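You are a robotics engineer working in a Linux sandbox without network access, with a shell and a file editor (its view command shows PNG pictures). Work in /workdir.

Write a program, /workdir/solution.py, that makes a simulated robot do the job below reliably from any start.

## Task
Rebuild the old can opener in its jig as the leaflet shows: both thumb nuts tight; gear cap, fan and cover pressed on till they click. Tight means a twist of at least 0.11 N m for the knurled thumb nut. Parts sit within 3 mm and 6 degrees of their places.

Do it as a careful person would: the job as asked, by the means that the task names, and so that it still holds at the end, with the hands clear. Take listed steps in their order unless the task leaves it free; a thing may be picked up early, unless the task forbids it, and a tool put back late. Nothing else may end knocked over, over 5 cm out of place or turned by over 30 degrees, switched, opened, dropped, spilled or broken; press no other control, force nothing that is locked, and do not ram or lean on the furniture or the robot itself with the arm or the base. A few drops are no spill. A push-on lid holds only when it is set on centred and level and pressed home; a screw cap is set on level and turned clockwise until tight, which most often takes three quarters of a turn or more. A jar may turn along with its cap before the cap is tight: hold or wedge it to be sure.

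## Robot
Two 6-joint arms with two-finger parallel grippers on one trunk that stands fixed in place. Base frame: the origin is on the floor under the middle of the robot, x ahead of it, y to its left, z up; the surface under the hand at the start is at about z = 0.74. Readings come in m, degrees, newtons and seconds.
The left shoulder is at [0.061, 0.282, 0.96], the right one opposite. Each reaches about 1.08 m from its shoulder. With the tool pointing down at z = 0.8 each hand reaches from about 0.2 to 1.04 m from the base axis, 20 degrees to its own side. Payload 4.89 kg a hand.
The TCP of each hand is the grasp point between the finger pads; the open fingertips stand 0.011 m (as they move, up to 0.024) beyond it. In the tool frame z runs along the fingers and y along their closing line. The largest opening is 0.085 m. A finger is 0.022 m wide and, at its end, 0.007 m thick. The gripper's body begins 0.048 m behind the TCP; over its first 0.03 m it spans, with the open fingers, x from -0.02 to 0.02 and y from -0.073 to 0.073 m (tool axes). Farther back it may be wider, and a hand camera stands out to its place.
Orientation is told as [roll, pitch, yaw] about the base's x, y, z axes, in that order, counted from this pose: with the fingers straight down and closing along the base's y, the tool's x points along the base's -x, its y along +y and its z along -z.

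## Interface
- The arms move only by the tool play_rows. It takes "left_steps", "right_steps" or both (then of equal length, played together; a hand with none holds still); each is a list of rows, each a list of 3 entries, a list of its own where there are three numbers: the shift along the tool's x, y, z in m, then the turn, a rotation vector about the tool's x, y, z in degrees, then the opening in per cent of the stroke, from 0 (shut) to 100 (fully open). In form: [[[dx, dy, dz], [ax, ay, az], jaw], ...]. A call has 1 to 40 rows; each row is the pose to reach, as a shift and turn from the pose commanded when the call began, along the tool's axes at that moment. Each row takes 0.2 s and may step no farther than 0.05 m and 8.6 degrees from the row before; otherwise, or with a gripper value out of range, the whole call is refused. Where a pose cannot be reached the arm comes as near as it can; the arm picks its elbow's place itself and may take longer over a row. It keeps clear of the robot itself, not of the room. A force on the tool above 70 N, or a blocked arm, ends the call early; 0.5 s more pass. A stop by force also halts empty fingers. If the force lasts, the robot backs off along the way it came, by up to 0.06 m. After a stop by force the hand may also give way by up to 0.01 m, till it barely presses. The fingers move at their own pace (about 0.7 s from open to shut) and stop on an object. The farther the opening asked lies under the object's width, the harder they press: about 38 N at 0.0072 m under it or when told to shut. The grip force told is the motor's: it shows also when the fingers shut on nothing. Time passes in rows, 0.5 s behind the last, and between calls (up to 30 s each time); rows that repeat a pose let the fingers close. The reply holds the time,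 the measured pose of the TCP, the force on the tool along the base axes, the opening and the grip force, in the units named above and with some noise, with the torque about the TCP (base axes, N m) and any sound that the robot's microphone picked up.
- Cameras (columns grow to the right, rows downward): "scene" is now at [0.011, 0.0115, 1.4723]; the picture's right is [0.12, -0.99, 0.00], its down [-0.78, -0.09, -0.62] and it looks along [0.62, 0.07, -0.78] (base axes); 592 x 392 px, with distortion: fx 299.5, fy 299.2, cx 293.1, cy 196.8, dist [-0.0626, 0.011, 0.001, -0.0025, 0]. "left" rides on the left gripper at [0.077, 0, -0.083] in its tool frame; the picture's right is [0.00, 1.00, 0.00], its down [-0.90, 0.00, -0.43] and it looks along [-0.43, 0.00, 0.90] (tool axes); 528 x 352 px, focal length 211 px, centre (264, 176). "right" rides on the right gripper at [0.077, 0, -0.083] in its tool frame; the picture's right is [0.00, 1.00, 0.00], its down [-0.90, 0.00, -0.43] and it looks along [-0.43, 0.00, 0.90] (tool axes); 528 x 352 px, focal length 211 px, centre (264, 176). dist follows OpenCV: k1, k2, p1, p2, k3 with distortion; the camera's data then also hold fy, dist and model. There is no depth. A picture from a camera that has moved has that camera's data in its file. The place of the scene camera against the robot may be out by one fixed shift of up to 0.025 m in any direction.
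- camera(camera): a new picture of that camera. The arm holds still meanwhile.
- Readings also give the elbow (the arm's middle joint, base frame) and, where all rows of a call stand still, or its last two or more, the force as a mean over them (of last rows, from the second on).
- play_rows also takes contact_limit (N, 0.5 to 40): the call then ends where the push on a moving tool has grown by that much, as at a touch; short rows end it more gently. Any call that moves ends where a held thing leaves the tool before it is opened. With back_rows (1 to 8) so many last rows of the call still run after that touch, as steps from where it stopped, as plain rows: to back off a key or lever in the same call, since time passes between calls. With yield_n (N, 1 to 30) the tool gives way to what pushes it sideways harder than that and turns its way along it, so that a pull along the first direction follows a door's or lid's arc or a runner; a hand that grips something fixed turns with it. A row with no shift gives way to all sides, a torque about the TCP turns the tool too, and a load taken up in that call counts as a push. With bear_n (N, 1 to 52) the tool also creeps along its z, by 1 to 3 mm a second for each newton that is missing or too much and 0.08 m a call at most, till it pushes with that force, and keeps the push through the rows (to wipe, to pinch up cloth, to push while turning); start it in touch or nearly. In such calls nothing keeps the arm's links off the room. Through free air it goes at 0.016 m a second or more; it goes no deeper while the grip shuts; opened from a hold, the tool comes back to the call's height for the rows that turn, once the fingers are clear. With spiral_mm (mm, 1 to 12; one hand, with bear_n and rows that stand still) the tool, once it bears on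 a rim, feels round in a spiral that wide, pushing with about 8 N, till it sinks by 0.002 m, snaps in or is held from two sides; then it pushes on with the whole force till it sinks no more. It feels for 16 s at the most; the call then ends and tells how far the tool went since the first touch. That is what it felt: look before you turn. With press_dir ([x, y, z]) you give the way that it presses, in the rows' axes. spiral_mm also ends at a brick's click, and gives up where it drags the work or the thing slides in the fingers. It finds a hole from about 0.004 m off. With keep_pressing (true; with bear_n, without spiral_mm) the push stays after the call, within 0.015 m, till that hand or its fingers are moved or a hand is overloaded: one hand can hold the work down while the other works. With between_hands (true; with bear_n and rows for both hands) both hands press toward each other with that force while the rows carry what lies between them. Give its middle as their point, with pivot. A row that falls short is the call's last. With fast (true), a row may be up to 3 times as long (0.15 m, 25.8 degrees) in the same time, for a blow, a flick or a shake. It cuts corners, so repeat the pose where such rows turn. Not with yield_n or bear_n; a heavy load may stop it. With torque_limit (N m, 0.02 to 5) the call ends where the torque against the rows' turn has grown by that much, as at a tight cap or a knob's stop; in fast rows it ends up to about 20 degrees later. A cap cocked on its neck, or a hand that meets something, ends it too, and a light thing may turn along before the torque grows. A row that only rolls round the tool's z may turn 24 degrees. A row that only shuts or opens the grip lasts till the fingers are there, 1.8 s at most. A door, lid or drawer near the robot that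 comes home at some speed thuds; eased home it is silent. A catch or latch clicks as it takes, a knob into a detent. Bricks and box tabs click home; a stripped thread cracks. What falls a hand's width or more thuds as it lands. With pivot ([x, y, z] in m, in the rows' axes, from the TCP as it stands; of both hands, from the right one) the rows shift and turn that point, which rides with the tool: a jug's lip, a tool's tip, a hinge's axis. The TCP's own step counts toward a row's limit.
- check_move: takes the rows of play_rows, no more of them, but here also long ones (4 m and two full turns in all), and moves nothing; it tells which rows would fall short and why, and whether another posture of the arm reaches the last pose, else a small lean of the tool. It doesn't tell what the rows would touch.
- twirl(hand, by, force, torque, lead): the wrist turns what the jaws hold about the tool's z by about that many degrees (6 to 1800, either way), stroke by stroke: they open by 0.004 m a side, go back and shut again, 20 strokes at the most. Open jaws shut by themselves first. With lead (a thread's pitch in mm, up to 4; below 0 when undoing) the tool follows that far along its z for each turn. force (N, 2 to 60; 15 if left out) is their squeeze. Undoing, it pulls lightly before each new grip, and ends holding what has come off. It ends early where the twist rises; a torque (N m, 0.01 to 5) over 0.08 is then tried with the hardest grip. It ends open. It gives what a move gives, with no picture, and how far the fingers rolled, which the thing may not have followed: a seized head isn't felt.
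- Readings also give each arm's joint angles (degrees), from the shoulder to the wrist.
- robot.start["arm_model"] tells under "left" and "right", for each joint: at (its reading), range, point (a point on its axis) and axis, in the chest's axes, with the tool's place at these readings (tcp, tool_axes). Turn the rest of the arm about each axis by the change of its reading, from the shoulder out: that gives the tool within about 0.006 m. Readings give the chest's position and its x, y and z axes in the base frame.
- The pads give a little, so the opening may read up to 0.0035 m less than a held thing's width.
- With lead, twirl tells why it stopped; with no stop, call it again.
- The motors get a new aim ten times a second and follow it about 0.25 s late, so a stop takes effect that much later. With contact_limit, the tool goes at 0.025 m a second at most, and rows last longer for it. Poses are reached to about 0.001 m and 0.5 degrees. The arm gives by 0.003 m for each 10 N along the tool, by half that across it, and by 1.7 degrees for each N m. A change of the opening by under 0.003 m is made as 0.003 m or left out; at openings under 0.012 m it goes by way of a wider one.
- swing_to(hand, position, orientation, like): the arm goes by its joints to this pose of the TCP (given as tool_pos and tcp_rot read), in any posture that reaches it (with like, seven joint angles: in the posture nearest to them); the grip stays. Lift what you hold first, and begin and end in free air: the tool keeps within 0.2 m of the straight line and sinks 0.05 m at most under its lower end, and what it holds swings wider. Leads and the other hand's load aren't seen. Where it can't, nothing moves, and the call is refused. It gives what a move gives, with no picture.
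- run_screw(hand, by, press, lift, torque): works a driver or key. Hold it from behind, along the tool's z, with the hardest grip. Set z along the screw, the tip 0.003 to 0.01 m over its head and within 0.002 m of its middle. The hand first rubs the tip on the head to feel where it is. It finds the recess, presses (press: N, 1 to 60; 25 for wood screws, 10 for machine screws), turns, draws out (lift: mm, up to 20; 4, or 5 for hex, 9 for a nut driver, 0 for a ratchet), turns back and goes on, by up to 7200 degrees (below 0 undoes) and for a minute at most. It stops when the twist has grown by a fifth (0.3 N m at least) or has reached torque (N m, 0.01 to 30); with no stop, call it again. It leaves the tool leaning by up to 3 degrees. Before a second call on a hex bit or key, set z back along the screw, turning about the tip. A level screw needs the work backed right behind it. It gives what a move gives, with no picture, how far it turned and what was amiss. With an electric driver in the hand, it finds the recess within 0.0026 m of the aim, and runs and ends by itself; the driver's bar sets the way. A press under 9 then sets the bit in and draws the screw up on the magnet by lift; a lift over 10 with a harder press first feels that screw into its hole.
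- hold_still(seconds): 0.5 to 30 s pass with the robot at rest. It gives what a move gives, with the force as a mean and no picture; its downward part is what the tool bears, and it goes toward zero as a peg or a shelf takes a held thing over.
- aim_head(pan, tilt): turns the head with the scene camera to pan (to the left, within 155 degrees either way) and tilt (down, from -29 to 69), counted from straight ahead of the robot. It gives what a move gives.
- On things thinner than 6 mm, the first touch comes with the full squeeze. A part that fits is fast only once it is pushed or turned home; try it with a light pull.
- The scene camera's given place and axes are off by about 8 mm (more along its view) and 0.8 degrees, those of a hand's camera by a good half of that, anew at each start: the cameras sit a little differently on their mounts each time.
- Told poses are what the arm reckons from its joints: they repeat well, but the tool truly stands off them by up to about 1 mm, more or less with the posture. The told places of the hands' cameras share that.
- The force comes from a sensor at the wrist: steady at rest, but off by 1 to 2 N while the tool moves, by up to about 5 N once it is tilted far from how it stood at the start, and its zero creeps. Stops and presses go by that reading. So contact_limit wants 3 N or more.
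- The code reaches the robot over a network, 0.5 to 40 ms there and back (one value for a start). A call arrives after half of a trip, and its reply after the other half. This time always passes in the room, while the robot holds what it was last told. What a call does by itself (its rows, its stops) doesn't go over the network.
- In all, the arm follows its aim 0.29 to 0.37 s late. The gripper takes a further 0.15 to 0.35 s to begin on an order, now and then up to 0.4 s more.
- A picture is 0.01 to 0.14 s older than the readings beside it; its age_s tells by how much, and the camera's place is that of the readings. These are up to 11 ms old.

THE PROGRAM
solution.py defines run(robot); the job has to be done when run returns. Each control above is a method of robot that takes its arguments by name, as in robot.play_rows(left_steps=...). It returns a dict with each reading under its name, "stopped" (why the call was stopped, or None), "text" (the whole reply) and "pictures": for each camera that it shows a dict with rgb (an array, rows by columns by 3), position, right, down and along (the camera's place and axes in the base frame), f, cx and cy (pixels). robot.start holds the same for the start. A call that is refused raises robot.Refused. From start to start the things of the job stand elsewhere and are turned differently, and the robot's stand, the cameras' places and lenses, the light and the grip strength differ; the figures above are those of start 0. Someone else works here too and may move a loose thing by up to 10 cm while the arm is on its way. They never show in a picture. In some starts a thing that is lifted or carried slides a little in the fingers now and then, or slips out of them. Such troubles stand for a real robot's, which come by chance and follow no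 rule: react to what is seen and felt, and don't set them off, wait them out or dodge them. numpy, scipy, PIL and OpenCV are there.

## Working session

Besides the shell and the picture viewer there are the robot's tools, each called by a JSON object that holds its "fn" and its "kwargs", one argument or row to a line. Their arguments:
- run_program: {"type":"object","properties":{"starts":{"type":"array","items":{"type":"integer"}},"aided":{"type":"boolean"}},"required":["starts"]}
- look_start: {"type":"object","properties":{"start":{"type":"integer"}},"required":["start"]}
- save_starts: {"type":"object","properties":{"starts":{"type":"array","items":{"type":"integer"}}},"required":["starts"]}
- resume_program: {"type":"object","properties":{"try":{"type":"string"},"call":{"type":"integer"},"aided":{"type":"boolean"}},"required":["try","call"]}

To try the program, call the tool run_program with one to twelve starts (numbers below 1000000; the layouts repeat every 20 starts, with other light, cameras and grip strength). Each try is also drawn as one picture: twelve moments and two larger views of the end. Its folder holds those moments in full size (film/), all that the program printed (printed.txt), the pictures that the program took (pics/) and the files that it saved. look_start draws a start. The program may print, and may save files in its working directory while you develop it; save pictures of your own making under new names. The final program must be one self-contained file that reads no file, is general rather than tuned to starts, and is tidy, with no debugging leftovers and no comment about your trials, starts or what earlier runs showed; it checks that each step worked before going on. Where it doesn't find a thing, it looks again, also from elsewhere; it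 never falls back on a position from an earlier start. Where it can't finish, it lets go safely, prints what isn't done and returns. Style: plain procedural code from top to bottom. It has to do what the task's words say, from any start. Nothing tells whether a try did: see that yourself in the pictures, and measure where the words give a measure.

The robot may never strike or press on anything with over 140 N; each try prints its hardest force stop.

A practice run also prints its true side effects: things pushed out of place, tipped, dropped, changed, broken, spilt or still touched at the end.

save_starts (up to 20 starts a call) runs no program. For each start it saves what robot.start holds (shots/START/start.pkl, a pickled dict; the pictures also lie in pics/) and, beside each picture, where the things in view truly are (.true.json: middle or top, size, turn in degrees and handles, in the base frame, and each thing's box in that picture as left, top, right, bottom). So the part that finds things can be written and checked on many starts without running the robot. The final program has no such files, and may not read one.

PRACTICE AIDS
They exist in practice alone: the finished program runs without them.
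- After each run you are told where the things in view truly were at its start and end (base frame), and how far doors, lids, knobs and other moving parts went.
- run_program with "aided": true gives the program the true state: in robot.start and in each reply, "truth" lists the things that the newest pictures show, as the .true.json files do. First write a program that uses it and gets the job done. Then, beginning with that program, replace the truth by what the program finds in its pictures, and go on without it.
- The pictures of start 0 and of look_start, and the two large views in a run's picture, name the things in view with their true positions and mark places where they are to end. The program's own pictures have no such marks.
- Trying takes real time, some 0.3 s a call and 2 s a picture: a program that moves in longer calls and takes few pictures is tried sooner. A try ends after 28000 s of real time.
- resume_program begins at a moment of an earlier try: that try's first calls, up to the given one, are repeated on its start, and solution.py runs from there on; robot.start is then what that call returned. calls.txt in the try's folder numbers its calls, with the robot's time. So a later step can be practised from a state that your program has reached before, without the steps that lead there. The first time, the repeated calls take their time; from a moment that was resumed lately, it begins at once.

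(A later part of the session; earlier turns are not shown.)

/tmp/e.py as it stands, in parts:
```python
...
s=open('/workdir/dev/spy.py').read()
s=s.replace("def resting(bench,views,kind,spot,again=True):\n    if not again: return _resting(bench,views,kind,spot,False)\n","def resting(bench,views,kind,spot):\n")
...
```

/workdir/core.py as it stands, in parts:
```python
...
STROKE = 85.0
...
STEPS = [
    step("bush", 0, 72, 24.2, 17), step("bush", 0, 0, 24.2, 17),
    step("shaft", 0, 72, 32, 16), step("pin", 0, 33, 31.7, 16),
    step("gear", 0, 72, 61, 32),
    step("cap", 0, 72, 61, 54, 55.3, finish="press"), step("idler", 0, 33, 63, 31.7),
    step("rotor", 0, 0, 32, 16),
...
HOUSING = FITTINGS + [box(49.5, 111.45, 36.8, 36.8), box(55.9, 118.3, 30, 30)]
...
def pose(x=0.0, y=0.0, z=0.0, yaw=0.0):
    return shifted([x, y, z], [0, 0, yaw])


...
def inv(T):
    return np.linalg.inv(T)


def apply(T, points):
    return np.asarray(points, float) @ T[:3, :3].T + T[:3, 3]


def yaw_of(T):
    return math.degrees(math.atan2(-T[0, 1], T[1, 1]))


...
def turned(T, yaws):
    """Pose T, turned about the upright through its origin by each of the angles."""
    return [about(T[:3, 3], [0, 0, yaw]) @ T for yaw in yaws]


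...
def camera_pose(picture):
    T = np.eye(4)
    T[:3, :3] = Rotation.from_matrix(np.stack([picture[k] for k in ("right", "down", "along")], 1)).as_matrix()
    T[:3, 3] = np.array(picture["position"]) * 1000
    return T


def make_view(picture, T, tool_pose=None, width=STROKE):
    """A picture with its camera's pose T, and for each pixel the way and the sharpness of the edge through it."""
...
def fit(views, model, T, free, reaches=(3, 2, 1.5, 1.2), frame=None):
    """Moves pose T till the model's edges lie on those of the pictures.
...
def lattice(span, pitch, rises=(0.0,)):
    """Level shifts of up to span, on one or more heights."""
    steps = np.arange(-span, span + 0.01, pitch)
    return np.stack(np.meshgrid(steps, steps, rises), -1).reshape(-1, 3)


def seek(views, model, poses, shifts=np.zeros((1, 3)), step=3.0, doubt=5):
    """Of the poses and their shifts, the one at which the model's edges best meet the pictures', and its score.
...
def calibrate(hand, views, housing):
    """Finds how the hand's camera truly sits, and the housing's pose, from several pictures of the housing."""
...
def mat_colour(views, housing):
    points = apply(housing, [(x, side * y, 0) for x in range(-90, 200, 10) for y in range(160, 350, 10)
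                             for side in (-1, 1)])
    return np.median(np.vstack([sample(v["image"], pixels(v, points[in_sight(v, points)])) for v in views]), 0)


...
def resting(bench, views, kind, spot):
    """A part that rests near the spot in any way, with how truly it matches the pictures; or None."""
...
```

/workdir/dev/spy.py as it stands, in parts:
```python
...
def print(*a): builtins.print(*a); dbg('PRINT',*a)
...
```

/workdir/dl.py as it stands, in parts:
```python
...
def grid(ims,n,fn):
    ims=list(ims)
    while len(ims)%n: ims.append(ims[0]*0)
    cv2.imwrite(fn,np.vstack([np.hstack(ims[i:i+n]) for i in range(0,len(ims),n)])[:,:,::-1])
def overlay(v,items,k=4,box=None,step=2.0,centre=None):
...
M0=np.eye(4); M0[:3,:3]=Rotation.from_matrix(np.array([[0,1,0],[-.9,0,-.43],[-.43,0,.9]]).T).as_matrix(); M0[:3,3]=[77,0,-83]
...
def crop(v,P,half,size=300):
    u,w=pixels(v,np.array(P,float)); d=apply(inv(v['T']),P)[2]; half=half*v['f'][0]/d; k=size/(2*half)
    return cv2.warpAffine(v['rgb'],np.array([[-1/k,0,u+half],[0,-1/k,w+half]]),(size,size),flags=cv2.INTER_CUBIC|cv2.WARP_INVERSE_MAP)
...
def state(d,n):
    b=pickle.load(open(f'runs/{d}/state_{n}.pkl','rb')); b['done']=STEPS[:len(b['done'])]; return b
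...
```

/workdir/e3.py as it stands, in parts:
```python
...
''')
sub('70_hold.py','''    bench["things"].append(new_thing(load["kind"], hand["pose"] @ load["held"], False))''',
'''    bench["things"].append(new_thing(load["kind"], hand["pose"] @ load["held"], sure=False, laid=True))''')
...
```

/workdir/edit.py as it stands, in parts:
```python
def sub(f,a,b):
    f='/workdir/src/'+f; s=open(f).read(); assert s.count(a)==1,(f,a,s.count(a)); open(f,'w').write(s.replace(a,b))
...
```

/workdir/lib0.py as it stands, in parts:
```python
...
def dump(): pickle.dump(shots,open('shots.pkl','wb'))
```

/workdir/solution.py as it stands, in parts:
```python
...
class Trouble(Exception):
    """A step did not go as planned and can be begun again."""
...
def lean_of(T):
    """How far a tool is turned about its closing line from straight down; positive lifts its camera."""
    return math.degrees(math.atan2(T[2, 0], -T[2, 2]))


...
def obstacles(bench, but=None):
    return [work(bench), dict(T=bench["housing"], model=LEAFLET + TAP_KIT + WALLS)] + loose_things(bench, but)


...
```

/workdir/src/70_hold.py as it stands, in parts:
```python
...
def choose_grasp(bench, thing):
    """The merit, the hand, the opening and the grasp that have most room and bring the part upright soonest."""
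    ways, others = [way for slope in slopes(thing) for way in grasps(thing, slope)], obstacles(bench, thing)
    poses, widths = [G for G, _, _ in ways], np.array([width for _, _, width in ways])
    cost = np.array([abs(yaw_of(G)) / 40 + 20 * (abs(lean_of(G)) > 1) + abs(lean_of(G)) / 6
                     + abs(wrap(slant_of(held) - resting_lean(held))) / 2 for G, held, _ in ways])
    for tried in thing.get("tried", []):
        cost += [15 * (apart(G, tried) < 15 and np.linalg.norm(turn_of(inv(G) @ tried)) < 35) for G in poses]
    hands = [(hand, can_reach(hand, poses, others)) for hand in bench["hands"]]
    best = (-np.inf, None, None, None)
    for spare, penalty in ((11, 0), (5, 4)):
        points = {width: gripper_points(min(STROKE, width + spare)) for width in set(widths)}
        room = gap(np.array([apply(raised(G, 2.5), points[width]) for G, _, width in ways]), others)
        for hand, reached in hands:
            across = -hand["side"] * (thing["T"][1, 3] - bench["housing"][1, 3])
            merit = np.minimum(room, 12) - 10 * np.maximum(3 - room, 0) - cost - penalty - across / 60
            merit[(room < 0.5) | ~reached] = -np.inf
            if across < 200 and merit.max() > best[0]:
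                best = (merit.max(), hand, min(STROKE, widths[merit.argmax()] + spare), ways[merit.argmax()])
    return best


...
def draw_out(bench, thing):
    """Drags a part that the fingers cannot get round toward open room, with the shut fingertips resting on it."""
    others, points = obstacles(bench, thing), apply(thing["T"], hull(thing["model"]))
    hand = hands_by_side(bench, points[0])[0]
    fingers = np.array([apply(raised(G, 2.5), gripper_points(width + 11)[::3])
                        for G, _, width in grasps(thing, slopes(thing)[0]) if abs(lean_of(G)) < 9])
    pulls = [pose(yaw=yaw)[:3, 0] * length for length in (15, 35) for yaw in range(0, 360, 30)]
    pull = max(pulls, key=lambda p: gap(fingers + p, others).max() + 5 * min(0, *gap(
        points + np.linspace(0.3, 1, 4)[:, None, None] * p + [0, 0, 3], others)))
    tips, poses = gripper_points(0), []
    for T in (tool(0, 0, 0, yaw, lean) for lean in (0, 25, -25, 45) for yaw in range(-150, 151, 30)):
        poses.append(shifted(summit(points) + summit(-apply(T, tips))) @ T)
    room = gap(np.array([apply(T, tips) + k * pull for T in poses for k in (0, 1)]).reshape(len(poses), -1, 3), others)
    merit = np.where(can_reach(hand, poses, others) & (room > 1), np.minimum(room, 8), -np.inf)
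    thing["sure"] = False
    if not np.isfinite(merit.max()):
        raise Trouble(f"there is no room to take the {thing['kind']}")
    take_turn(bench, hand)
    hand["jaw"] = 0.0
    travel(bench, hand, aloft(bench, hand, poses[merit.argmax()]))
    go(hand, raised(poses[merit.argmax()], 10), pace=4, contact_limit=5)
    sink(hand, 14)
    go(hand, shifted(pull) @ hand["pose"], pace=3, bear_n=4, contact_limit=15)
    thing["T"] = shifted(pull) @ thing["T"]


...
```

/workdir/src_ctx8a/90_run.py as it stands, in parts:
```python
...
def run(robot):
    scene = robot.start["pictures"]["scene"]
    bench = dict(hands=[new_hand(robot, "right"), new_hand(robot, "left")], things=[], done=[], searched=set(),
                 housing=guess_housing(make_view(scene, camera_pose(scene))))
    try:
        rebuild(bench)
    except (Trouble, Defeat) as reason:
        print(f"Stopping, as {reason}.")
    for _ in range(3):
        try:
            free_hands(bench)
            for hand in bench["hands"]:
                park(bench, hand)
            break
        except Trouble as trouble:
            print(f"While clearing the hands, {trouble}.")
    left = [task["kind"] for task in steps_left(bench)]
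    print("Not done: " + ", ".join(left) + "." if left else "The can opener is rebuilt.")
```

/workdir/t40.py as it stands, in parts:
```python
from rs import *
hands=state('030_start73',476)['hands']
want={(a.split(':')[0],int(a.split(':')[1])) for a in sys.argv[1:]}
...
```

```bash
cd /workdir && cat > e4.py <<'EOF'
from edit import *
sub('70_hold.py','''obstacles(bench, thing)
    poses, widths = [G for''','''obstacles(bench, thing)
    best = (-np.inf, None, None, None)
    if not ways:
        return best
    poses, widths = [G for''')
sub('70_hold.py','''    best = (-np.inf, None, None, None)
    for spare, penalty''','''    for spare, penalty''')
sub('70_hold.py','''if abs(lean_of(G)) < 9])
''','''if abs(lean_of(G)) < 9])
    thing["sure"] = False
    if not len(fingers):
        raise Trouble(f"the {thing['kind']} lies so that it cannot be taken")
''')
sub('70_hold.py','''    thing["sure"] = False
    if not np.isfinite(merit.max()):''','''    if not np.isfinite(merit.max()):''')
sub('90_run.py','''    except (Trouble, Defeat) as reason:
''','''    except Exception as reason:  # Whatever ends the work, the hands still let go and get clear.
''')
EOF
python3 e4.py && python3 mk.py && sed -i 's/<240/<100/' t46.py && (python3 t46.py 1 > o1 2>&1 &) ; python3 t46.py 2 > o2 2>&1; sleep 8; cat o1 o2; awk 'length>120{print FILENAME": "FNR}' solution.py; tail -22 solution.py; grep -n "open(\|pickle\|truth\|import" solution.py; md5sum solution.py
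```

```text
trouble draw 36
ok 61
draw 7
ok 47
draw 8
trouble draw 19
        except Trouble as trouble:
            print(f"Trying again, as {trouble}.")


def run(robot):
    scene = robot.start["pictures"]["scene"]
    bench = dict(hands=[new_hand(robot, "right"), new_hand(robot, "left")], things=[], done=[], searched=set(),
                 housing=guess_housing(make_view(scene, camera_pose(scene))))
    try:
        rebuild(bench)
    except Exception as reason:  # Whatever ends the work, the hands still let go and get clear.
        print(f"Stopping, as {reason}.")
    for _ in range(3):
        try:
            free_hands(bench)
            for hand in bench["hands"]:
                park(bench, hand)
            break
        except Trouble as trouble:
            print(f"While clearing the hands, {trouble}.")
    left = [task["kind"] for task in steps_left(bench)]
    print("Not done: " + ", ".join(left) + "." if left else "The can opener is rebuilt.")
7:import itertools
8:import math
9:import re
11:import cv2
12:import numpy as np
13:from scipy.ndimage import gaussian_filter, maximum_filter
14:from scipy.spatial.transform import Rotation
ad3f1693b67033d09d2243b6040aa1bb  solution.py
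```

{"fn": "run_program", "kwargs": {
  "starts": [25,26,28,29]
}}

```text
start 25: the program ran to its end; ended at 921 s after 417 calls; force stops 0; side effects: none; picture: runs/035_start25/film.png
truly, at the start (base frame, m): bronze bush middle [0.681, 0.249, 0.747], turned -80.0 degrees; bronze bush middle [0.467, 0.247, 0.747], turned 14.0 degrees; thick drive shaft middle [0.741, 0.337, 0.766], turned -95.0 degrees; thin idler pin middle [0.737, 0.29, 0.767], turned -95.0 degrees; large drive gear middle [0.844, -0.001, 0.749], turned -161.0 degrees; red idler gear middle [0.572, 0.241, 0.753], turned 44.0 degrees; motor rotor middle [0.675, 0.313, 0.782], turned 125.0 degrees; brass spacer middle [0.506, -0.216, 0.75], turned -141.0 degrees; brass spacer middle [0.653, -0.138, 0.75], turned -29.0 degrees; motor stator middle [0.755, -0.166, 0.755], turned -169.0 degrees; bearing bridge middle [0.609, -0.199, 0.744], turned -149.0 degrees; micro switch block middle [0.684, -0.294, 0.751], turned 116.0 degrees; iron foot weight middle [0.812, 0.32, 0.756], turned -27.0 degrees; gear retaining cap middle [0.615, 0.118, 0.745], turned -39.0 degrees; knurled thumb nut middle [0.529, -0.034, 0.745], turned -126.0 degrees; knurled thumb nut middle [0.799, -0.287, 0.745], turned -25.0 degrees
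truly, at the end (base frame, m): can opener cover middle [0.711, 0.049, 0.818], turned 90.0 degrees; knurled bonnet nut middle [0.65, -0.445, 0.748], turned -90.0 degrees; shaft holder middle [0.737, 0.286, 0.75], turned -95.0 degrees; blue cartridge middle [0.65, -0.515, 0.774], turned -90.0 degrees; knurled bonnet nut middle [0.72, -0.445, 0.748], turned -90.0 degrees; red cartridge middle [0.65, -0.57, 0.774], turned -90.0 degrees; cartridge holder middle [0.65, -0.57, 0.746], turned -90.0 degrees; domed spout nut middle [0.8, -0.41, 0.753], turned -90.0 degrees
The bush is in its place.
The bush is in its place.
The shaft is in its place.
The pin is in its place.
The gear is in its place.
The cap has clicked home.
The idler is in its place.
The rotor is in its place.
The spacer is in its place.
The spacer is in its place.
The stator is in its place.
The bridge is in its place.
The nut has taken a twist of 0.21 N m.
The nut is in its place.
The nut has taken a twist of 0.17 N m.
The nut is in its place.
The fan has clicked home.
The switch is in its place.
The weight is in its place.
The cover has clicked home.
The can opener is rebuilt.

start 26: the program ran to its end; ended at 858 s after 391 calls; force stops 0; side effects: none; picture: runs/035_start26/film.png
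truly, at the start (base frame, m): bronze bush middle [0.508, 0.292, 0.747], turned -91.0 degrees; thick drive shaft middle [0.775, 0.386, 0.766], turned -80.0 degrees; thin idler pin middle [0.783, 0.339, 0.767], turned -80.0 degrees; large drive gear middle [0.551, 0.428, 0.749], turned -154.0 degrees; red idler gear middle [0.782, 0.535, 0.753], turned 124.0 degrees; motor rotor middle [0.599, 0.255, 0.782], turned -38.0 degrees; brass spacer middle [0.834, 0.021, 0.75], turned -151.0 degrees; brass spacer middle [0.903, 0.102, 0.75], turned 119.0 degrees; motor stator middle [0.63, -0.136, 0.755], turned -98.0 degrees; bearing bridge middle [0.556, 0.075, 0.744], turned -141.0 degrees; micro switch block middle [0.804, -0.245, 0.751], turned -46.0 degrees; iron foot weight middle [0.834, 0.162, 0.756], turned -90.0 degrees; gear retaining cap middle [0.85, 0.201, 0.745], turned -121.0 degrees; knurled thumb nut middle [0.857, -0.096, 0.745], turned 100.0 degrees; knurled thumb nut middle [0.869, -0.043, 0.745], turned -131.0 degrees; blue cooling fan middle [0.764, -0.164, 0.746], turned 30.0 degrees
truly, at the end (base frame, m): can opener cover middle [0.71, 0.101, 0.818], turned -90.0 degrees; knurled bonnet nut middle [0.65, -0.395, 0.748], turned -90.0 degrees; blue cartridge middle [0.65, -0.465, 0.774], turned -90.0 degrees; knurled bonnet nut middle [0.72, -0.395, 0.748], turned -90.0 degrees; shaft holder middle [0.784, 0.333, 0.75], turned -80.0 degrees; red cartridge middle [0.65, -0.52, 0.774], turned -90.0 degrees; cartridge holder middle [0.65, -0.52, 0.746], turned -90.0 degrees; domed spout nut middle [0.8, -0.36, 0.753], turned -90.0 degrees
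The bush is in its place.
The bush is in its place.
The shaft is in its place.
The pin is in its place.
The gear is in its place.
The cap has clicked home.
The idler is in its place.
The rotor is in its place.
The spacer is in its place.
The spacer is in its place.
The stator is in its place.
The bridge is in its place.
The nut has taken a twist of 0.17 N m.
The nut is in its place.
The nut has taken a twist of 0.17 N m.
The nut is in its place.
The fan has clicked home.
The switch is in its place.
The weight is in its place.
The cover has clicked home.
The can opener is rebuilt.

start 28: the program ran to its end; ended at 2479 s after 980 calls; force stops 0; side effects: none; picture: runs/035_start28/film.png
truly, at the start (base frame, m): bronze bush middle [0.818, 0.036, 0.747], turned 174.0 degrees; bronze bush middle [0.551, 0.212, 0.747], turned -36.0 degrees; thick drive shaft middle [0.652, 0.314, 0.766], turned -90.0 degrees; large drive gear middle [0.729, 0.216, 0.749], turned 107.0 degrees; red idler gear middle [0.523, 0.361, 0.753], turned -176.0 degrees; motor rotor middle [0.665, 0.426, 0.782], turned 171.0 degrees; brass spacer middle [0.566, -0.155, 0.75], turned -33.0 degrees; brass spacer middle [0.65, -0.238, 0.75], turned -34.0 degrees; motor stator middle [0.611, -0.387, 0.755], turned 114.0 degrees; bearing bridge middle [0.838, -0.261, 0.744], turned -179.0 degrees; micro switch block middle [0.685, -0.44, 0.751], turned 170.0 degrees; iron foot weight middle [0.791, -0.106, 0.756], turned -41.0 degrees; gear retaining cap middle [0.848, 0.336, 0.745], turned 80.0 degrees; knurled thumb nut middle [0.538, -0.233, 0.745], turned -79.0 degrees; knurled thumb nut middle [0.658, -0.279, 0.745], turned 153.0 degrees; blue cooling fan middle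 [0.73, -0.215, 0.746], turned 7.0 degrees
truly, at the end (base frame, m): can opener cover middle [0.66, 0.0, 0.818], turned -90.0 degrees; shaft holder middle [0.652, 0.262, 0.75], turned -90.0 degrees; knurled bonnet nut middle [0.6, -0.495, 0.748], turned -90.0 degrees; blue cartridge middle [0.6, -0.565, 0.774], turned -90.0 degrees; knurled bonnet nut middle [0.67, -0.495, 0.748], turned -90.0 degrees; domed spout nut middle [0.75, -0.46, 0.753], turned -90.0 degrees; red cartridge middle [0.6, -0.62, 0.774], turned -90.0 degrees; cartridge holder middle [0.6, -0.62, 0.746], turned -90.0 degrees; acrylic knob middle [0.745, -0.53, 0.756], turned -90.0 degrees; rubber valve seat middle [0.68, -0.615, 0.746], turned -90.0 degrees; spray diverter middle [0.6, -0.675, 0.761], turned -90.0 degrees
The bush is in its place.
The bush is in its place.
The shaft is in its place.
The pin is in its place.
The gear is in its place.
The cap has clicked home.
The idler is in its place.
The rotor is in its place.
The spacer is in its place.
The spacer is in its place.
Trying again, as the stator slipped out of the fingers.
Trying again, as the stator had to be drawn out of a corner.
Trying again, as the stator does not go in.
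Trying again, as the stator does not go in.
Trying again, as the stator does not go in.
Trying again, as the stator slipped out of the fingers.
Trying again, as the stator slipped out of the fingers.
Trying again, as the stator slipped out of the fingers.
The stator is in its place.
The bridge is in its place.
The nut has taken a twist of 0.17 N m.
The nut is in its place.
The nut has taken a twist of 0.21 N m.
The nut is in its place.
The fan has clicked home.
The switch is in its place.
The weight is in its place.
The cover has clicked home.
The can opener is rebuilt.

start 29: the program ran to its end; ended at 3172 s after 1520 calls; force stops 0; side effects: none; picture: runs/035_start29/film.png
truly, at the start (base frame, m): bronze bush middle [0.53, 0.192, 0.747], turned -70.0 degrees; bronze bush middle [0.544, 0.146, 0.747], turned 94.0 degrees; thick drive shaft middle [0.666, 0.407, 0.766], turned -99.0 degrees; large drive gear middle [0.672, 0.519, 0.749], turned -123.0 degrees; red idler gear middle [0.772, 0.276, 0.753], turned -2.0 degrees; motor rotor middle [0.584, 0.362, 0.782], turned -171.0 degrees; brass spacer middle [0.766, 0.05, 0.75], turned 111.0 degrees; brass spacer middle [0.561, -0.247, 0.75], turned -35.0 degrees; motor stator middle [0.664, -0.112, 0.755], turned -111.0 degrees; bearing bridge middle [0.809, -0.183, 0.744], turned 160.0 degrees; micro switch block middle [0.455, 0.015, 0.751], turned -168.0 degrees; iron foot weight middle [0.81, 0.131, 0.756], turned 169.0 degrees; gear retaining cap middle [0.591, 0.428, 0.745], turned 57.0 degrees; knurled thumb nut middle [0.633, -0.219, 0.745], turned -76.0 degrees; knurled thumb nut middle [0.489, -0.274, 0.745], turned -4.0 degrees; blue cooling fan middle [0.781, -0.29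, 0.746], turned -178.0 degrees
truly, at the end (base frame, m): bronze bush middle [0.66, 0.101, 0.764], turned 94.0 degrees; thin idler pin middle [0.66, 0.134, 0.779], turned -101.0 degrees; large drive gear middle [0.661, 0.173, 0.781], turned -123.0 degrees; red idler gear middle [0.66, 0.134, 0.784], turned -3.0 degrees; motor rotor middle [0.66, 0.101, 0.798], turned -172.0 degrees; brass spacer middle [0.868, 0.07, 0.751], turned 101.0 degrees; brass spacer middle [0.561, -0.247, 0.75], turned -35.0 degrees; motor stator middle [0.664, -0.112, 0.755], turned -111.0 degrees; bearing bridge middle [0.809, -0.183, 0.744], turned 160.0 degrees; micro switch block middle [0.455, 0.015, 0.751], turned -168.0 degrees; iron foot weight middle [0.81, 0.131, 0.756], turned 169.0 degrees; gear retaining cap middle [0.66, 0.173, 0.799], turned 26.0 degrees; knurled thumb nut middle [0.633, -0.219, 0.745], turned -76.0 degrees; knurled thumb nut middle [0.489, -0.274, 0.745], turned -4.0 degrees; blue cooling fan middle [0.781, -0.29, 0.746], turned -178.0 degrees; can opener cover middle [0.924, 0.374, 0.787], turned 73.0 degrees
The bush is in its place.
The bush is in its place.
The shaft is in its place.
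The pin is in its place.
The gear is in its place.
The cap has clicked home.
The idler is in its place.
The rotor is in its place.
Trying again, as the spacer slipped out of the fingers.
Trying again, as there is no room to take the spacer.
Trying again, as there is no room to take the spacer.
Trying again, as the spacer had to be drawn out of a corner.
Trying again, as there is no room to take the spacer.
Trying again, as there is no room to take the spacer.
Trying again, as the spacer had to be drawn out of a corner.
Trying again, as there is no room to take the spacer.
Trying again, as there is no room to take the spacer.
Trying again, as the spacer had to be drawn out of a corner.
Trying again, as there is no room to take the spacer.
Trying again, as the spacer is not where it was.
Trying again, as the spacer had to be drawn out of a corner.
Trying again, as there is no room to take the spacer.
Trying again, as there is no room to take the spacer.
Trying again, as the fingers missed the spacer.
Stopping, as the spacer cannot be brought home.
Not done: spacer, spacer, stator, bridge, nut, nut, fan, switch, weight, cover.
```

```bash
cd /workdir; sed -n 1,6p runs/035_start29/calls.txt | cut -c1-260; grep -n -i "left the tool\|thud" runs/035_start29/calls.txt runs/035_start28/calls.txt | cut -c1-220; ls runs/035_start29/pics | wc -l; cat runs/035_start29/pics/$(ls runs/035_start29/pics | grep json | sed -n 30p)
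```

```text
1 2.7 s play_rows
2 6.5 s play_rows
3 6.5 s camera
4 8.1 s play_rows
5 8.1 s camera
6 10.7 s play_rows
1396
{"position": [0.4569, 0.2191, 0.9726], "right": [0.3448, 0.9386, -0.0065], "down": [0.8486, -0.3087, 0.4297], "along": [0.4014, -0.1538, -0.903], "f": 211.1, "cx": 264.0, "cy": 176.0, "age_s": 0.039}
```

View /workdir/runs/035_start29/film.png

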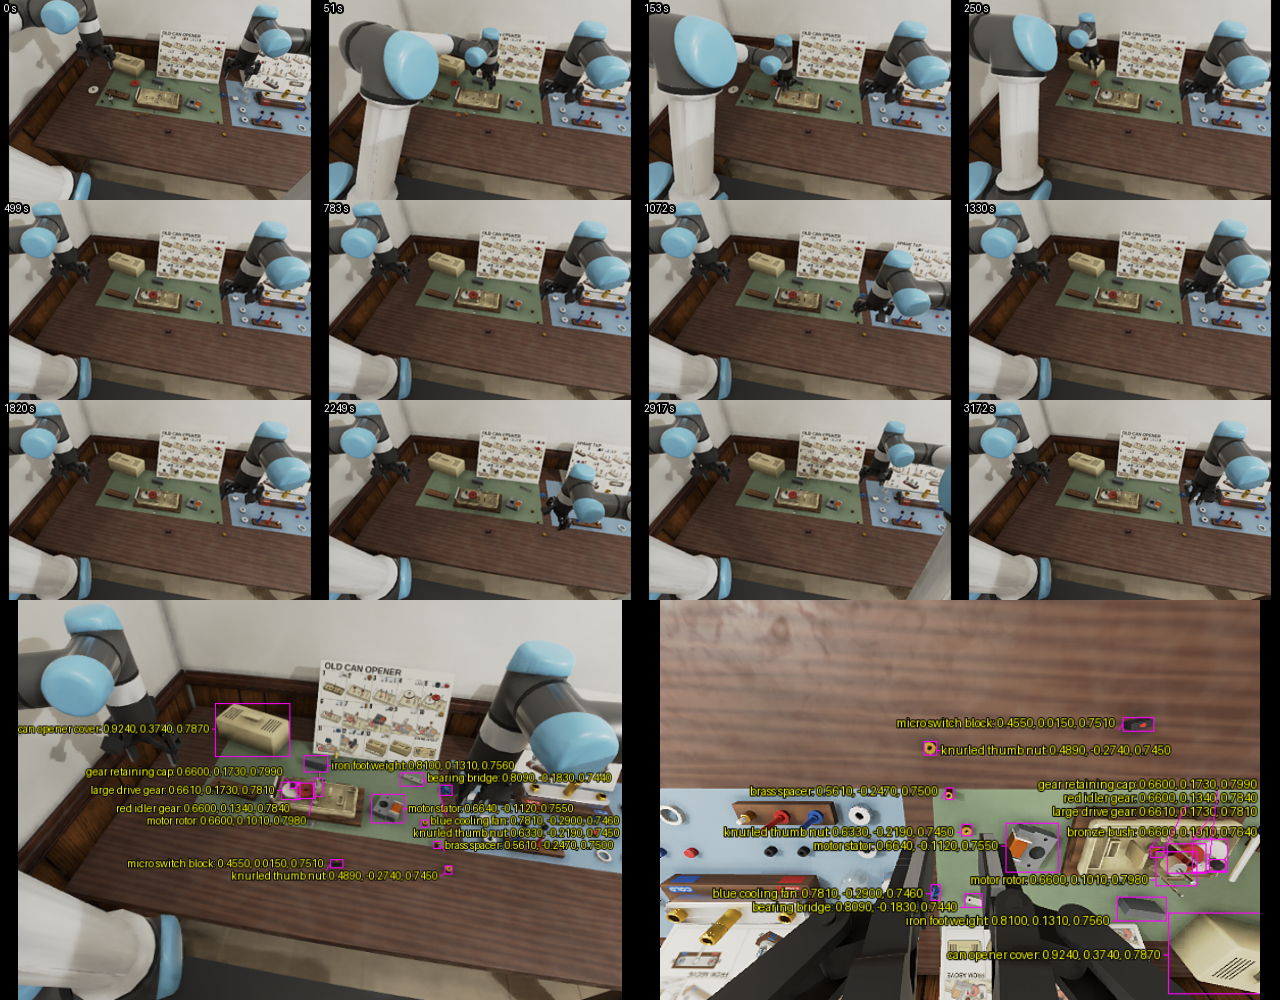

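```bash
cd /workdir && cat > pl.py <<'EOF'
from dl import *
def pics(d):
    out=[]
    for f in sorted(glob.glob(f'runs/{d}/pics/*.json'),key=lambda f:int(f.split('/')[-1].split('_')[0])):
        if 'true' in f: continue
        j=json.load(open(f)); n=int(f.split('/')[-1].split('_')[0]); T=camera_pose(j)
        out.append(dict(n=n,file=f[:-4]+'png',T=T,j=j,hand=f.split('_')[-1][:-5],tool=T@inv(M0)))
    return out
def load(p,width=STROKE):
    rgb=cv2.imread(p['file'])[:,:,::-1].copy(); v=make_view(dict(p['j'],rgb=rgb),p['T'],p['tool'],width); v['rgb']=rgb; return v
EOF
cat > t47.py <<'EOF'
from pl import *
P=pics('035_start29'); H=pose(660,100,740); S=np.array([868,70,751.])
last=None; row=[]
for p in P:
    if p['hand']=='scene' or p['n']<180: continue
    t=apply(inv(H),p['tool'][:3,3]); y=yaw_of(p['tool'])
    if abs(y+65)<2: row.append('%d:%s(%.0f,%.0f)'%(p['n'],p['hand'][0],*t[:2]))
print(' '.join(row))
ims=[]
c=[p for p in P if p['hand']!='scene' and p['n']>180]
c=[p for p in c if np.linalg.norm(p['T'][:3,3]-S)<330]
for p in c[:12]:
    v=load(p); im=crop(v,S,45,300).copy(); cv2.putText(im,'%d d%.0f'%(p['n'],np.linalg.norm(p['T'][:3,3]-S)),(5,20),0,.6,(255,0,0),2); ims.append(im)
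grid(ims,4,'v/a.png')
EOF
python3 t47.py
```

```text
214:r(111,-59) 221:r(48,-19) 247:r(-24,-321) 253:r(141,-26) 260:r(146,-31) 267:r(48,-19) 275:l(43,-3) 301:r(146,-31) 309:l(166,-2) 316:r(10,-64) 329:r(-3,-91) 335:r(48,-17) 360:r(-24,-322) 367:r(141,-26) 373:r(-95,-351) 380:r(147,-32) 386:r(48,-18) 411:r(147,-30) 417:r(-23,-322) 424:r(-171,-376) 430:r(-95,-351) 457:r(147,-30) 465:l(44,1) 491:r(146,-29) 498:l(166,-4) 505:r(6,-45) 512:r(10,-63) 537:r(-24,-321) 543:r(141,-26) 555:r(-13,-49) 561:r(49,-18) 586:r(-24,-321) 592:r(145,-29) 598:r(-95,-351) 605:r(-168,-375) 631:r(146,-30) 639:l(168,-2) 646:r(146,-31) 652:r(48,-18) 659:l(34,-8) 685:r(148,-33) 692:l(167,-3) 700:r(10,-63) 706:r(4,-45) 730:r(-24,-321) 742:r(-19,-89) 748:r(48,-18) 773:r(-24,-321) 779:r(142,-26) 785:r(-95,-352) 791:r(-168,-376) 818:r(148,-30) 825:l(165,-4) 832:r(138,-18) 838:r(10,-46) 863:r(147,-30) 869:r(-170,-375) 875:r(-23,-322) 881:r(146,-31) 887:r(48,-19) 912:r(-24,-321) 918:r(141,-26) 924:r(-168,-375) 930:r(-96,-351) 957:r(145,-30) 964:l(168,-3) 971:r(1,-45) 977:r(139,-19) 1002:r(-96,-354) 1008:r(144,-28) 1014:r(-24,-321) 1020:r(-170,-375) 1031:r(-170,-383) 1038:r(47,-17) 1062:r(-24,-320) 1068:r(146,-29) 1074:r(-169,-377) 1080:r(-96,-352) 1107:r(147,-30) 1114:l(166,-4) 1121:r(134,-10) 1127:r(4,-43) 1152:r(-171,-375) 1163:r(-7,-90) 1169:r(48,-19) 1193:r(146,-29) 1199:r(-24,-321) 1205:r(-167,-376) 1212:r(-96,-351) 1238:r(147,-33) 1245:l(165,-5) 1252:r(5,-52) 1258:r(10,-66) 1265:r(16,-74) 1271:r(48,-19) 1295:r(146,-30) 1301:r(-22,-321) 1307:r(-168,-375) 1313:r(-96,-351) 1340:r(145,-31) 1347:l(165,-5) 1354:r(8,-46) 1360:r(7,-63) 1384:r(146,-30) 1390:r(-94,-355) 1396:r(-24,-322) 1403:r(-171,-375) 1429:r(142,-26) 1435:r(-39,-279) 1441:r(-27,-309) 1447:r(145,-31) 1453:r(48,-19) 1478:r(-24,-322) 1484:r(142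,-25) 1490:r(-166,-376) 1496:r(-95,-351) 1522:r(145,-28) 1529:l(167,-4) 1536:r(7,-58) 1543:r(16,-24) 1567:r(148,-30) 1573:r(-26,-321) 1579:r(-171,-376)
```

View /workdir/v/a.png

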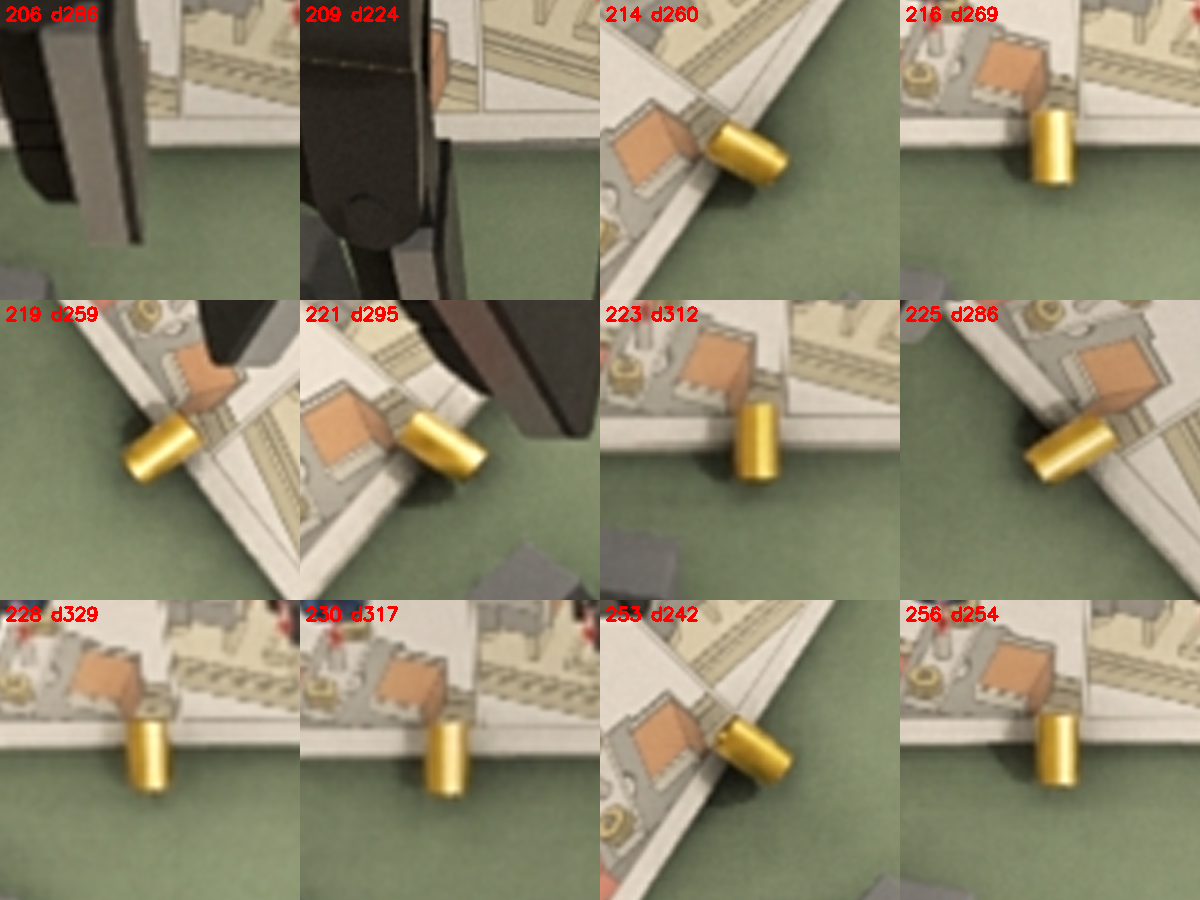

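```bash
cd /workdir && cat > t48.py <<'EOF'
from pl import *
P=pics('035_start28'); H=pose(660,0,740)
row=[];ims=[]
for p in P:
    if p['hand']=='scene' or p['n']<215 or p['n']>900: continue
    t=apply(inv(H),p['tool'][:3,3]); y=yaw_of(p['tool'])
    row.append('%d%s(%.0f,%.0f,%.0f|%.0f,%.0f)'%(p['n'],p['hand'][0],*t,y,lean_of(p['tool'])))
print(len(row)); print(' '.join(r for r in row if ',200|' not in r and ',199|' not in r and ',201|' not in r)[:9000])
EOF
python3 t48.py
```

```text
241
215l(1,1,142|0,-0) 221l(20,-0,149|0,0) 225r(-10,-239,149|10,-0) 227r(-10,-240,63|10,0) 231r(31,-1,157|-0,0) 238r(50,-1,150|-0,0) 240r(-94,-155,148|0,-0) 242r(-95,-155,63|0,0) 246r(-30,-1,157|-0,-0) 254r(-9,-1,150|-0,0) 256r(-44,-397,136|-66,0) 258r(-45,-397,59|-66,-0) 264r(-53,-378,203|-65,-0) 266r(-47,-369,196|-0,-0) 268r(-53,-360,196|65,0) 271r(-40,-404,196|-65,0) 273r(-34,-395,197|0,-0) 275r(-39,-385,196|65,-0) 296r(-150,-493,196|-65,0) 298r(-144,-483,197|0,-0) 301r(-150,-474,196|65,-0) 309r(-167,-462,209|-65,0) 311r(-161,-454,196|0,-0) 313r(-166,-443,197|65,0) 315r(-40,-404,196|-65,-0) 318r(-34,-395,197|0,0) 320r(-39,-386,196|65,0) 341r(-154,-489,197|-65,0) 343r(-147,-481,197|0,0) 345r(-153,-472,196|65,-0) 349r(-153,-507,62|-81,-24) 351r(-154,-504,63|-81,-24) 363r(-261,-209,136|-65,0) 365r(-256,-200,137|-0,0) 368r(-262,-190,136|65,-0) 388r(-263,-217,137|-65,-0) 390r(-258,-207,135|-0,-0) 393r(-263,-198,137|65,0) 395r(-261,-198,148|-65,0) 397r(-255,-189,148|-0,0) 399r(-260,-180,148|65,0) 401r(33,-15,137|-65,0) 403r(40,-7,136|0,0) 405r(34,2,136|65,0) 409l(-20,-4,136|-65,-0) 411l(-14,6,136|-0,-0) 413l(-20,15,136|65,0) 417r(-235,-199,137|-0,-0) 419r(-236,-200,62|-0,0) 423r(-1,-8,142|90,0) 428r(-1,-9,143|91,0) 437r(1,-9,141|90,1) 457r(-264,-211,136|-65,0) 459r(-260,-202,137|0,0) 461r(-264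,-192,136|65,0) 463r(118,-101,202|0,-0) 481r(-262,-210,138|-65,0) 483r(-256,-200,137|0,0) 485r(-263,-191,136|65,0) 489l(-20,-5,136|-65,-0) 491l(-14,5,136|-0,0) 493l(-19,14,135|65,0) 496r(32,-16,135|-65,-0) 499r(40,-8,137|0,-0) 501r(35,1,137|65,-0) 503r(-29,-20,137|-65,0) 505r(-23,-11,136|-1,0) 507r(-29,-2,137|65,-0) 521l(-41,99,198|0,0) 530r(-252,-230,137|-65,0) 532r(-248,-222,136|-0,0) 534r(-253,-213,137|65,0) 536r(-254,-209,137|-65,0) 538r(-247,-201,136|-0,0) 540r(-254,-192,136|65,0) 543r(-236,-202,136|1,-0) 545r(-236,-202,62|1,0) 549r(1,-12,143|90,-0) 555r(0,-10,142|90,0) 563r(-0,-8,143|91,1) 582r(-263,-213,136|-65,-0) 584r(-258,-204,135|0,-0) 586r(-264,-195,137|65,0) 606r(-260,-210,137|-65,0) 608r(-255,-202,136|-0,0) 610r(-260,-192,136|65,0) 613r(34,-21,149|-65,-0) 615r(40,-12,148|-0,0) 617r(34,-4,148|65,0) 620l(-20,-4,135|-65,0) 622l(-14,6,136|-0,-0) 624l(-20,15,136|65,0) 628r(-29,-20,137|-65,0) 630r(-23,-10,137|-0,0) 632r(-29,-1,136|65,0) 645l(-40,100,198|0,0) 654r(-251,-232,137|-65,-0) 657r(-245,-222,136|-0,0) 659r(-252,-213,136|65,0) 661r(-235,-203,137|1,0) 663r(-235,-204,63|1,-0) 665r(-233,-203,63|1,-0) 669r(-0,-9,142|91,-0) 677r(-1,-9,142|91,0) 685r(-1,-6,142|91,-0) 704r(-265,-212,136|-65,0) 706r(-259,-205,137|-0,-0) 708r(-265,-195,136|65,0) 728r(-267,-211,137|-65,-0) 730r(-261,-202,137|-0,0) 732r(-268,-193,136|65,0) 734r(33,-15,137|-65,1) 736r(40,-8,136|0,0) 738r(34,1,136|65,0) 742l(-20,-4,135|-65,0) 744l(-14,5,136|-0,0) 746l(-20,14,136|65,-0) 749r(-29,-17,136|-65,0) 751r(-23,-8,136|-0,0) 753r(-30,1,137|65,0) 776r(-258,-232,136|-65,0) 778r(-253,-223,137|0,0) 780r(-258,-214,136|65,0) 782r(-261,-188,137|-65,0) 784r(-257,-178,136|-0,0) 786r(-261,-169,136|65,-0) 788r(-240,-203,137|1,0) 790r(-242,-204,63|0,0) 792r(-238,-204,63|1,0) 797r(-265,-213,203|-65,0) 799r(-259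,-204,196|-0,0) 801r(-265,-195,197|65,-0) 804r(-204,-193,196|-64,-0) 806r(-205,-192,68|-63,0) 811r(-213,-179,203|-65,0) 813r(-207,-170,196|-0,-0) 815r(-212,-162,196|65,-0) 817r(-199,-218,196|-56,-0) 819r(-199,-220,59|-55,0) 824r(-209,-201,203|-65,-0) 826r(-204,-192,196|-0,-0) 828r(-209,-183,196|65,-0) 830r(-191,-223,197|-65,0) 832r(-185,-214,196|-0,0) 834r(-191,-206,197|65,0) 839r(-180,-252,62|-60,-24) 852r(-160,-132,136|-65,0) 854r(-154,-123,136|-0,-0) 856r(-161,-115,136|65,0) 858r(-194,-123,136|1,0) 860r(-194,-124,59|1,0) 864r(-0,-9,143|-89,0) 872r(-1,-20,164|-90,-0) 874r(178,-262,135|1,0) 876r(178,-262,37|1,0) 880r(-1,-1,142|-90,0) 887r(-0,-21,184|-90,0) 889r(-2,-280,150|-0,-0) 891r(-2,-279,52|0,0) 895r(29,-1,148|0,-0) 900r(30,-1,128|0,0)
```

```bash
cd /workdir && cat > t49.py <<'EOF'
from pl import *
P={p['n']:p for p in pics('035_start28')}; H=pose(660,0,740)
ims=[]
for n,xy,half in [(256,(-49,-387,15),70),(266,(-49,-387,15),130),(298,(-150,-490,15),70),(343,(-150,-490,15),70),(365,(-245,-200,15),70),(417,(-245,-200,15),70),(423,(0,0,90),80),(459,(-245,-200,15),70),(792,(-245,-200,15),70),(799,(-205,-195,15),70),(813,(-200,-215,15),70),(826,(-185,-225,15),70),(854,(-185,-125,15),70),(864,(0,0,90),80),(872,(0,0,70),80),(887,(0,0,70),80)]:
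    v=load(P[n]); im=crop(v,apply(H,xy),half,300).copy(); cv2.putText(im,'%d'%n,(5,20),0,.6,(255,0,0),2); ims.append(im)
grid(ims,4,'v/a.png')
EOF
python3 t49.py
```

```text
(no output)
```

View /workdir/v/a.png

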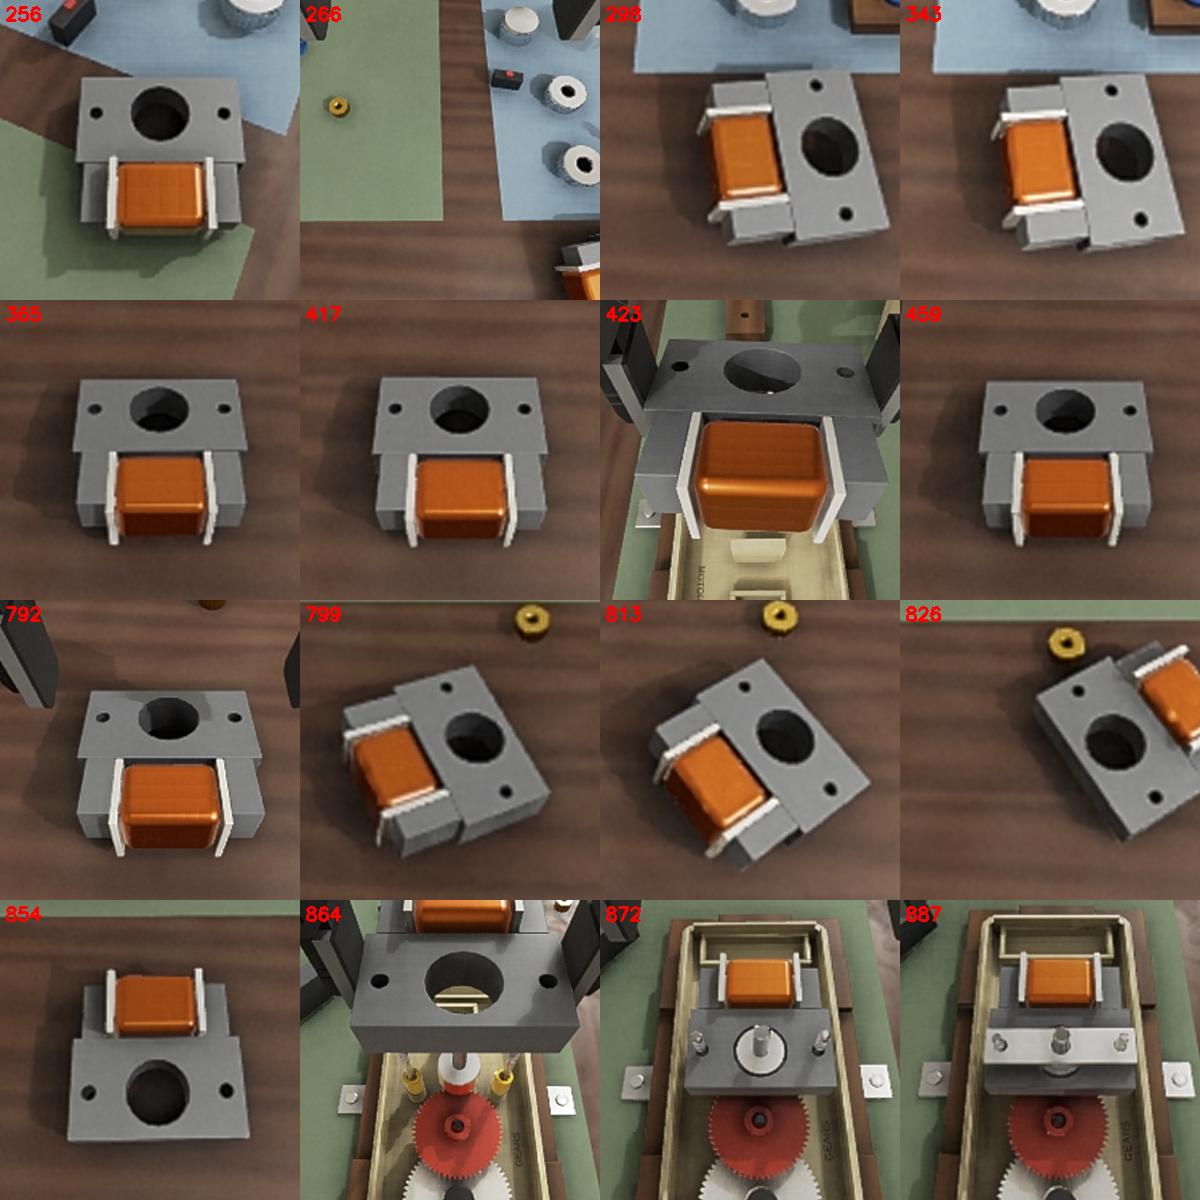

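```bash
cd /workdir && cat >> pl.py <<'EOF'
def replay(d,H0):
    fn=f'runs/{d}/replay.pkl'; P=[p for p in pics(d) if p['hand']!='scene' and p['n']>0]
    if os.path.exists(fn): return P,pickle.load(open(fn,'rb'))
    out={}
    for name in('right','left'):
        V=[load(p) for p in [p for p in P if p['hand']==name][:13]]
        T,sc=seek(V[:1],HOUSING,turned(H0,(-2,0,2)),lattice(20,2),6); T=fit(V[:1],HOUSING,T,(9,9,0,0,0,3))
        hand=dict(mount=M0.copy()); H,res=calibrate(hand,V[:4]+[V[4+k] for k in(0,5,6)],T)
        for v in V: v['T']=v['tool']@hand['mount']
        out[name]=dict(mount=hand['mount'],H=H,mat=mat_colour(V,H)); print(name,H[:3,3],res)
    pickle.dump(out,open(fn,'wb')); return P,out
def view(p,C,width=STROKE):
    v=load(p,width); v['T']=v['tool']@C[p['hand']]['mount']; v['mat']=C[p['hand']]['mat']; return v
def tell(th,H):
    if not th: return 'None'
    e=Rotation.from_matrix(th['T'][:3,:3]).as_euler('ZXY',degrees=True)
    return 'at %s ZXY %s merit %.2f'%(apply(inv(H),th['T'][:3,3]).round(1),e.round(1),th['merit'])
EOF
cat > t50.py <<'EOF'
from pl import *
P,C=replay('035_start28',pose(660,0,740)); P={p['n']:p for p in P}; H=C['right']['H']
b=dict(housing=H,things=[],done=STEPS[:10],hands=state('030_start73',476)['hands'])
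ims=[]
for ns,s in [((296,298,301),(-150,-480,29)),((363,365,368),(-272,-200,29)),((457,459,461),(-272,-200,29)),((797,799,801),(-230,-180,29)),((852,854,856),(-160,-123,29))][int(sys.argv[1])::2]:
    V=[view(P[n],C) for n in ns]; t0=time.time(); th=resting(b,V,'stator',apply(H,s)); print(ns,tell(th,H),'%.0fs'%(time.time()-t0),flush=True)
    if th: ims+=[overlay(v,[(th['model'],th['T'])],3,(400,330)) for v in V]
grid(ims,3,'v/%s.png'%'ab'[int(sys.argv[1])])
EOF
python3 -c "
from pl import *
replay('035_start28',pose(660,0,740))"; (python3 t50.py 1 > o1 2>&1 &); python3 t50.py 0; sleep 3; cat o1; sed -n 345,372p runs/035_start28/calls.txt | tr '\n' ';'
```

```text
right [659.85  -0.97 740.  ] 0.20980173928927154
left [660.27   0.38 740.  ] 0.18250725913578708
(296, 298, 301) at [-147.9 -520.2    0. ] ZXY [98.6  0.   0. ] merit 1.36 4s
(457, 459, 461) at [-228.2 -201.8    2.9] ZXY [-179.5    0.     0. ] merit 1.15 3s
(852, 854, 856) at [-202.3 -122.6    0. ] ZXY [0.7 0.  0. ] merit 1.60 3s
(363, 365, 368) at [-227.9 -199.2    2.9] ZXY [179.9   0.    0. ] merit 1.12 3s
(797, 799, 801) at [-200.8 -198.7    2.1] ZXY [115.9   0.   -6.2] merit 1.42 7s
345 708.1 s camera;346 711.9 s play_rows;347 711.9 s camera;348 721.6 s play_rows;349 721.6 s camera;350 725.5 s play_rows;351 725.5 s camera;352 729.4 s play_rows;353 729.4 s camera;354 739.0 s play_rows;355 739.0 s camera;356 742.9 s play_rows;357 742.9 s camera;358 746.8 s play_rows;359 746.8 s camera;360 780.6 s play_rows;361 784.5 s play_rows;362 784.5 s camera;363 788.3 s play_rows;364 788.3 s camera;365 792.2 s play_rows;366 792.2 s camera;367 826.0 s play_rows;368 829.1 s play_rows;369 829.1 s camera;370 830.6 s play_rows;371 830.6 s camera;372 834.0 s play_rows;
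```

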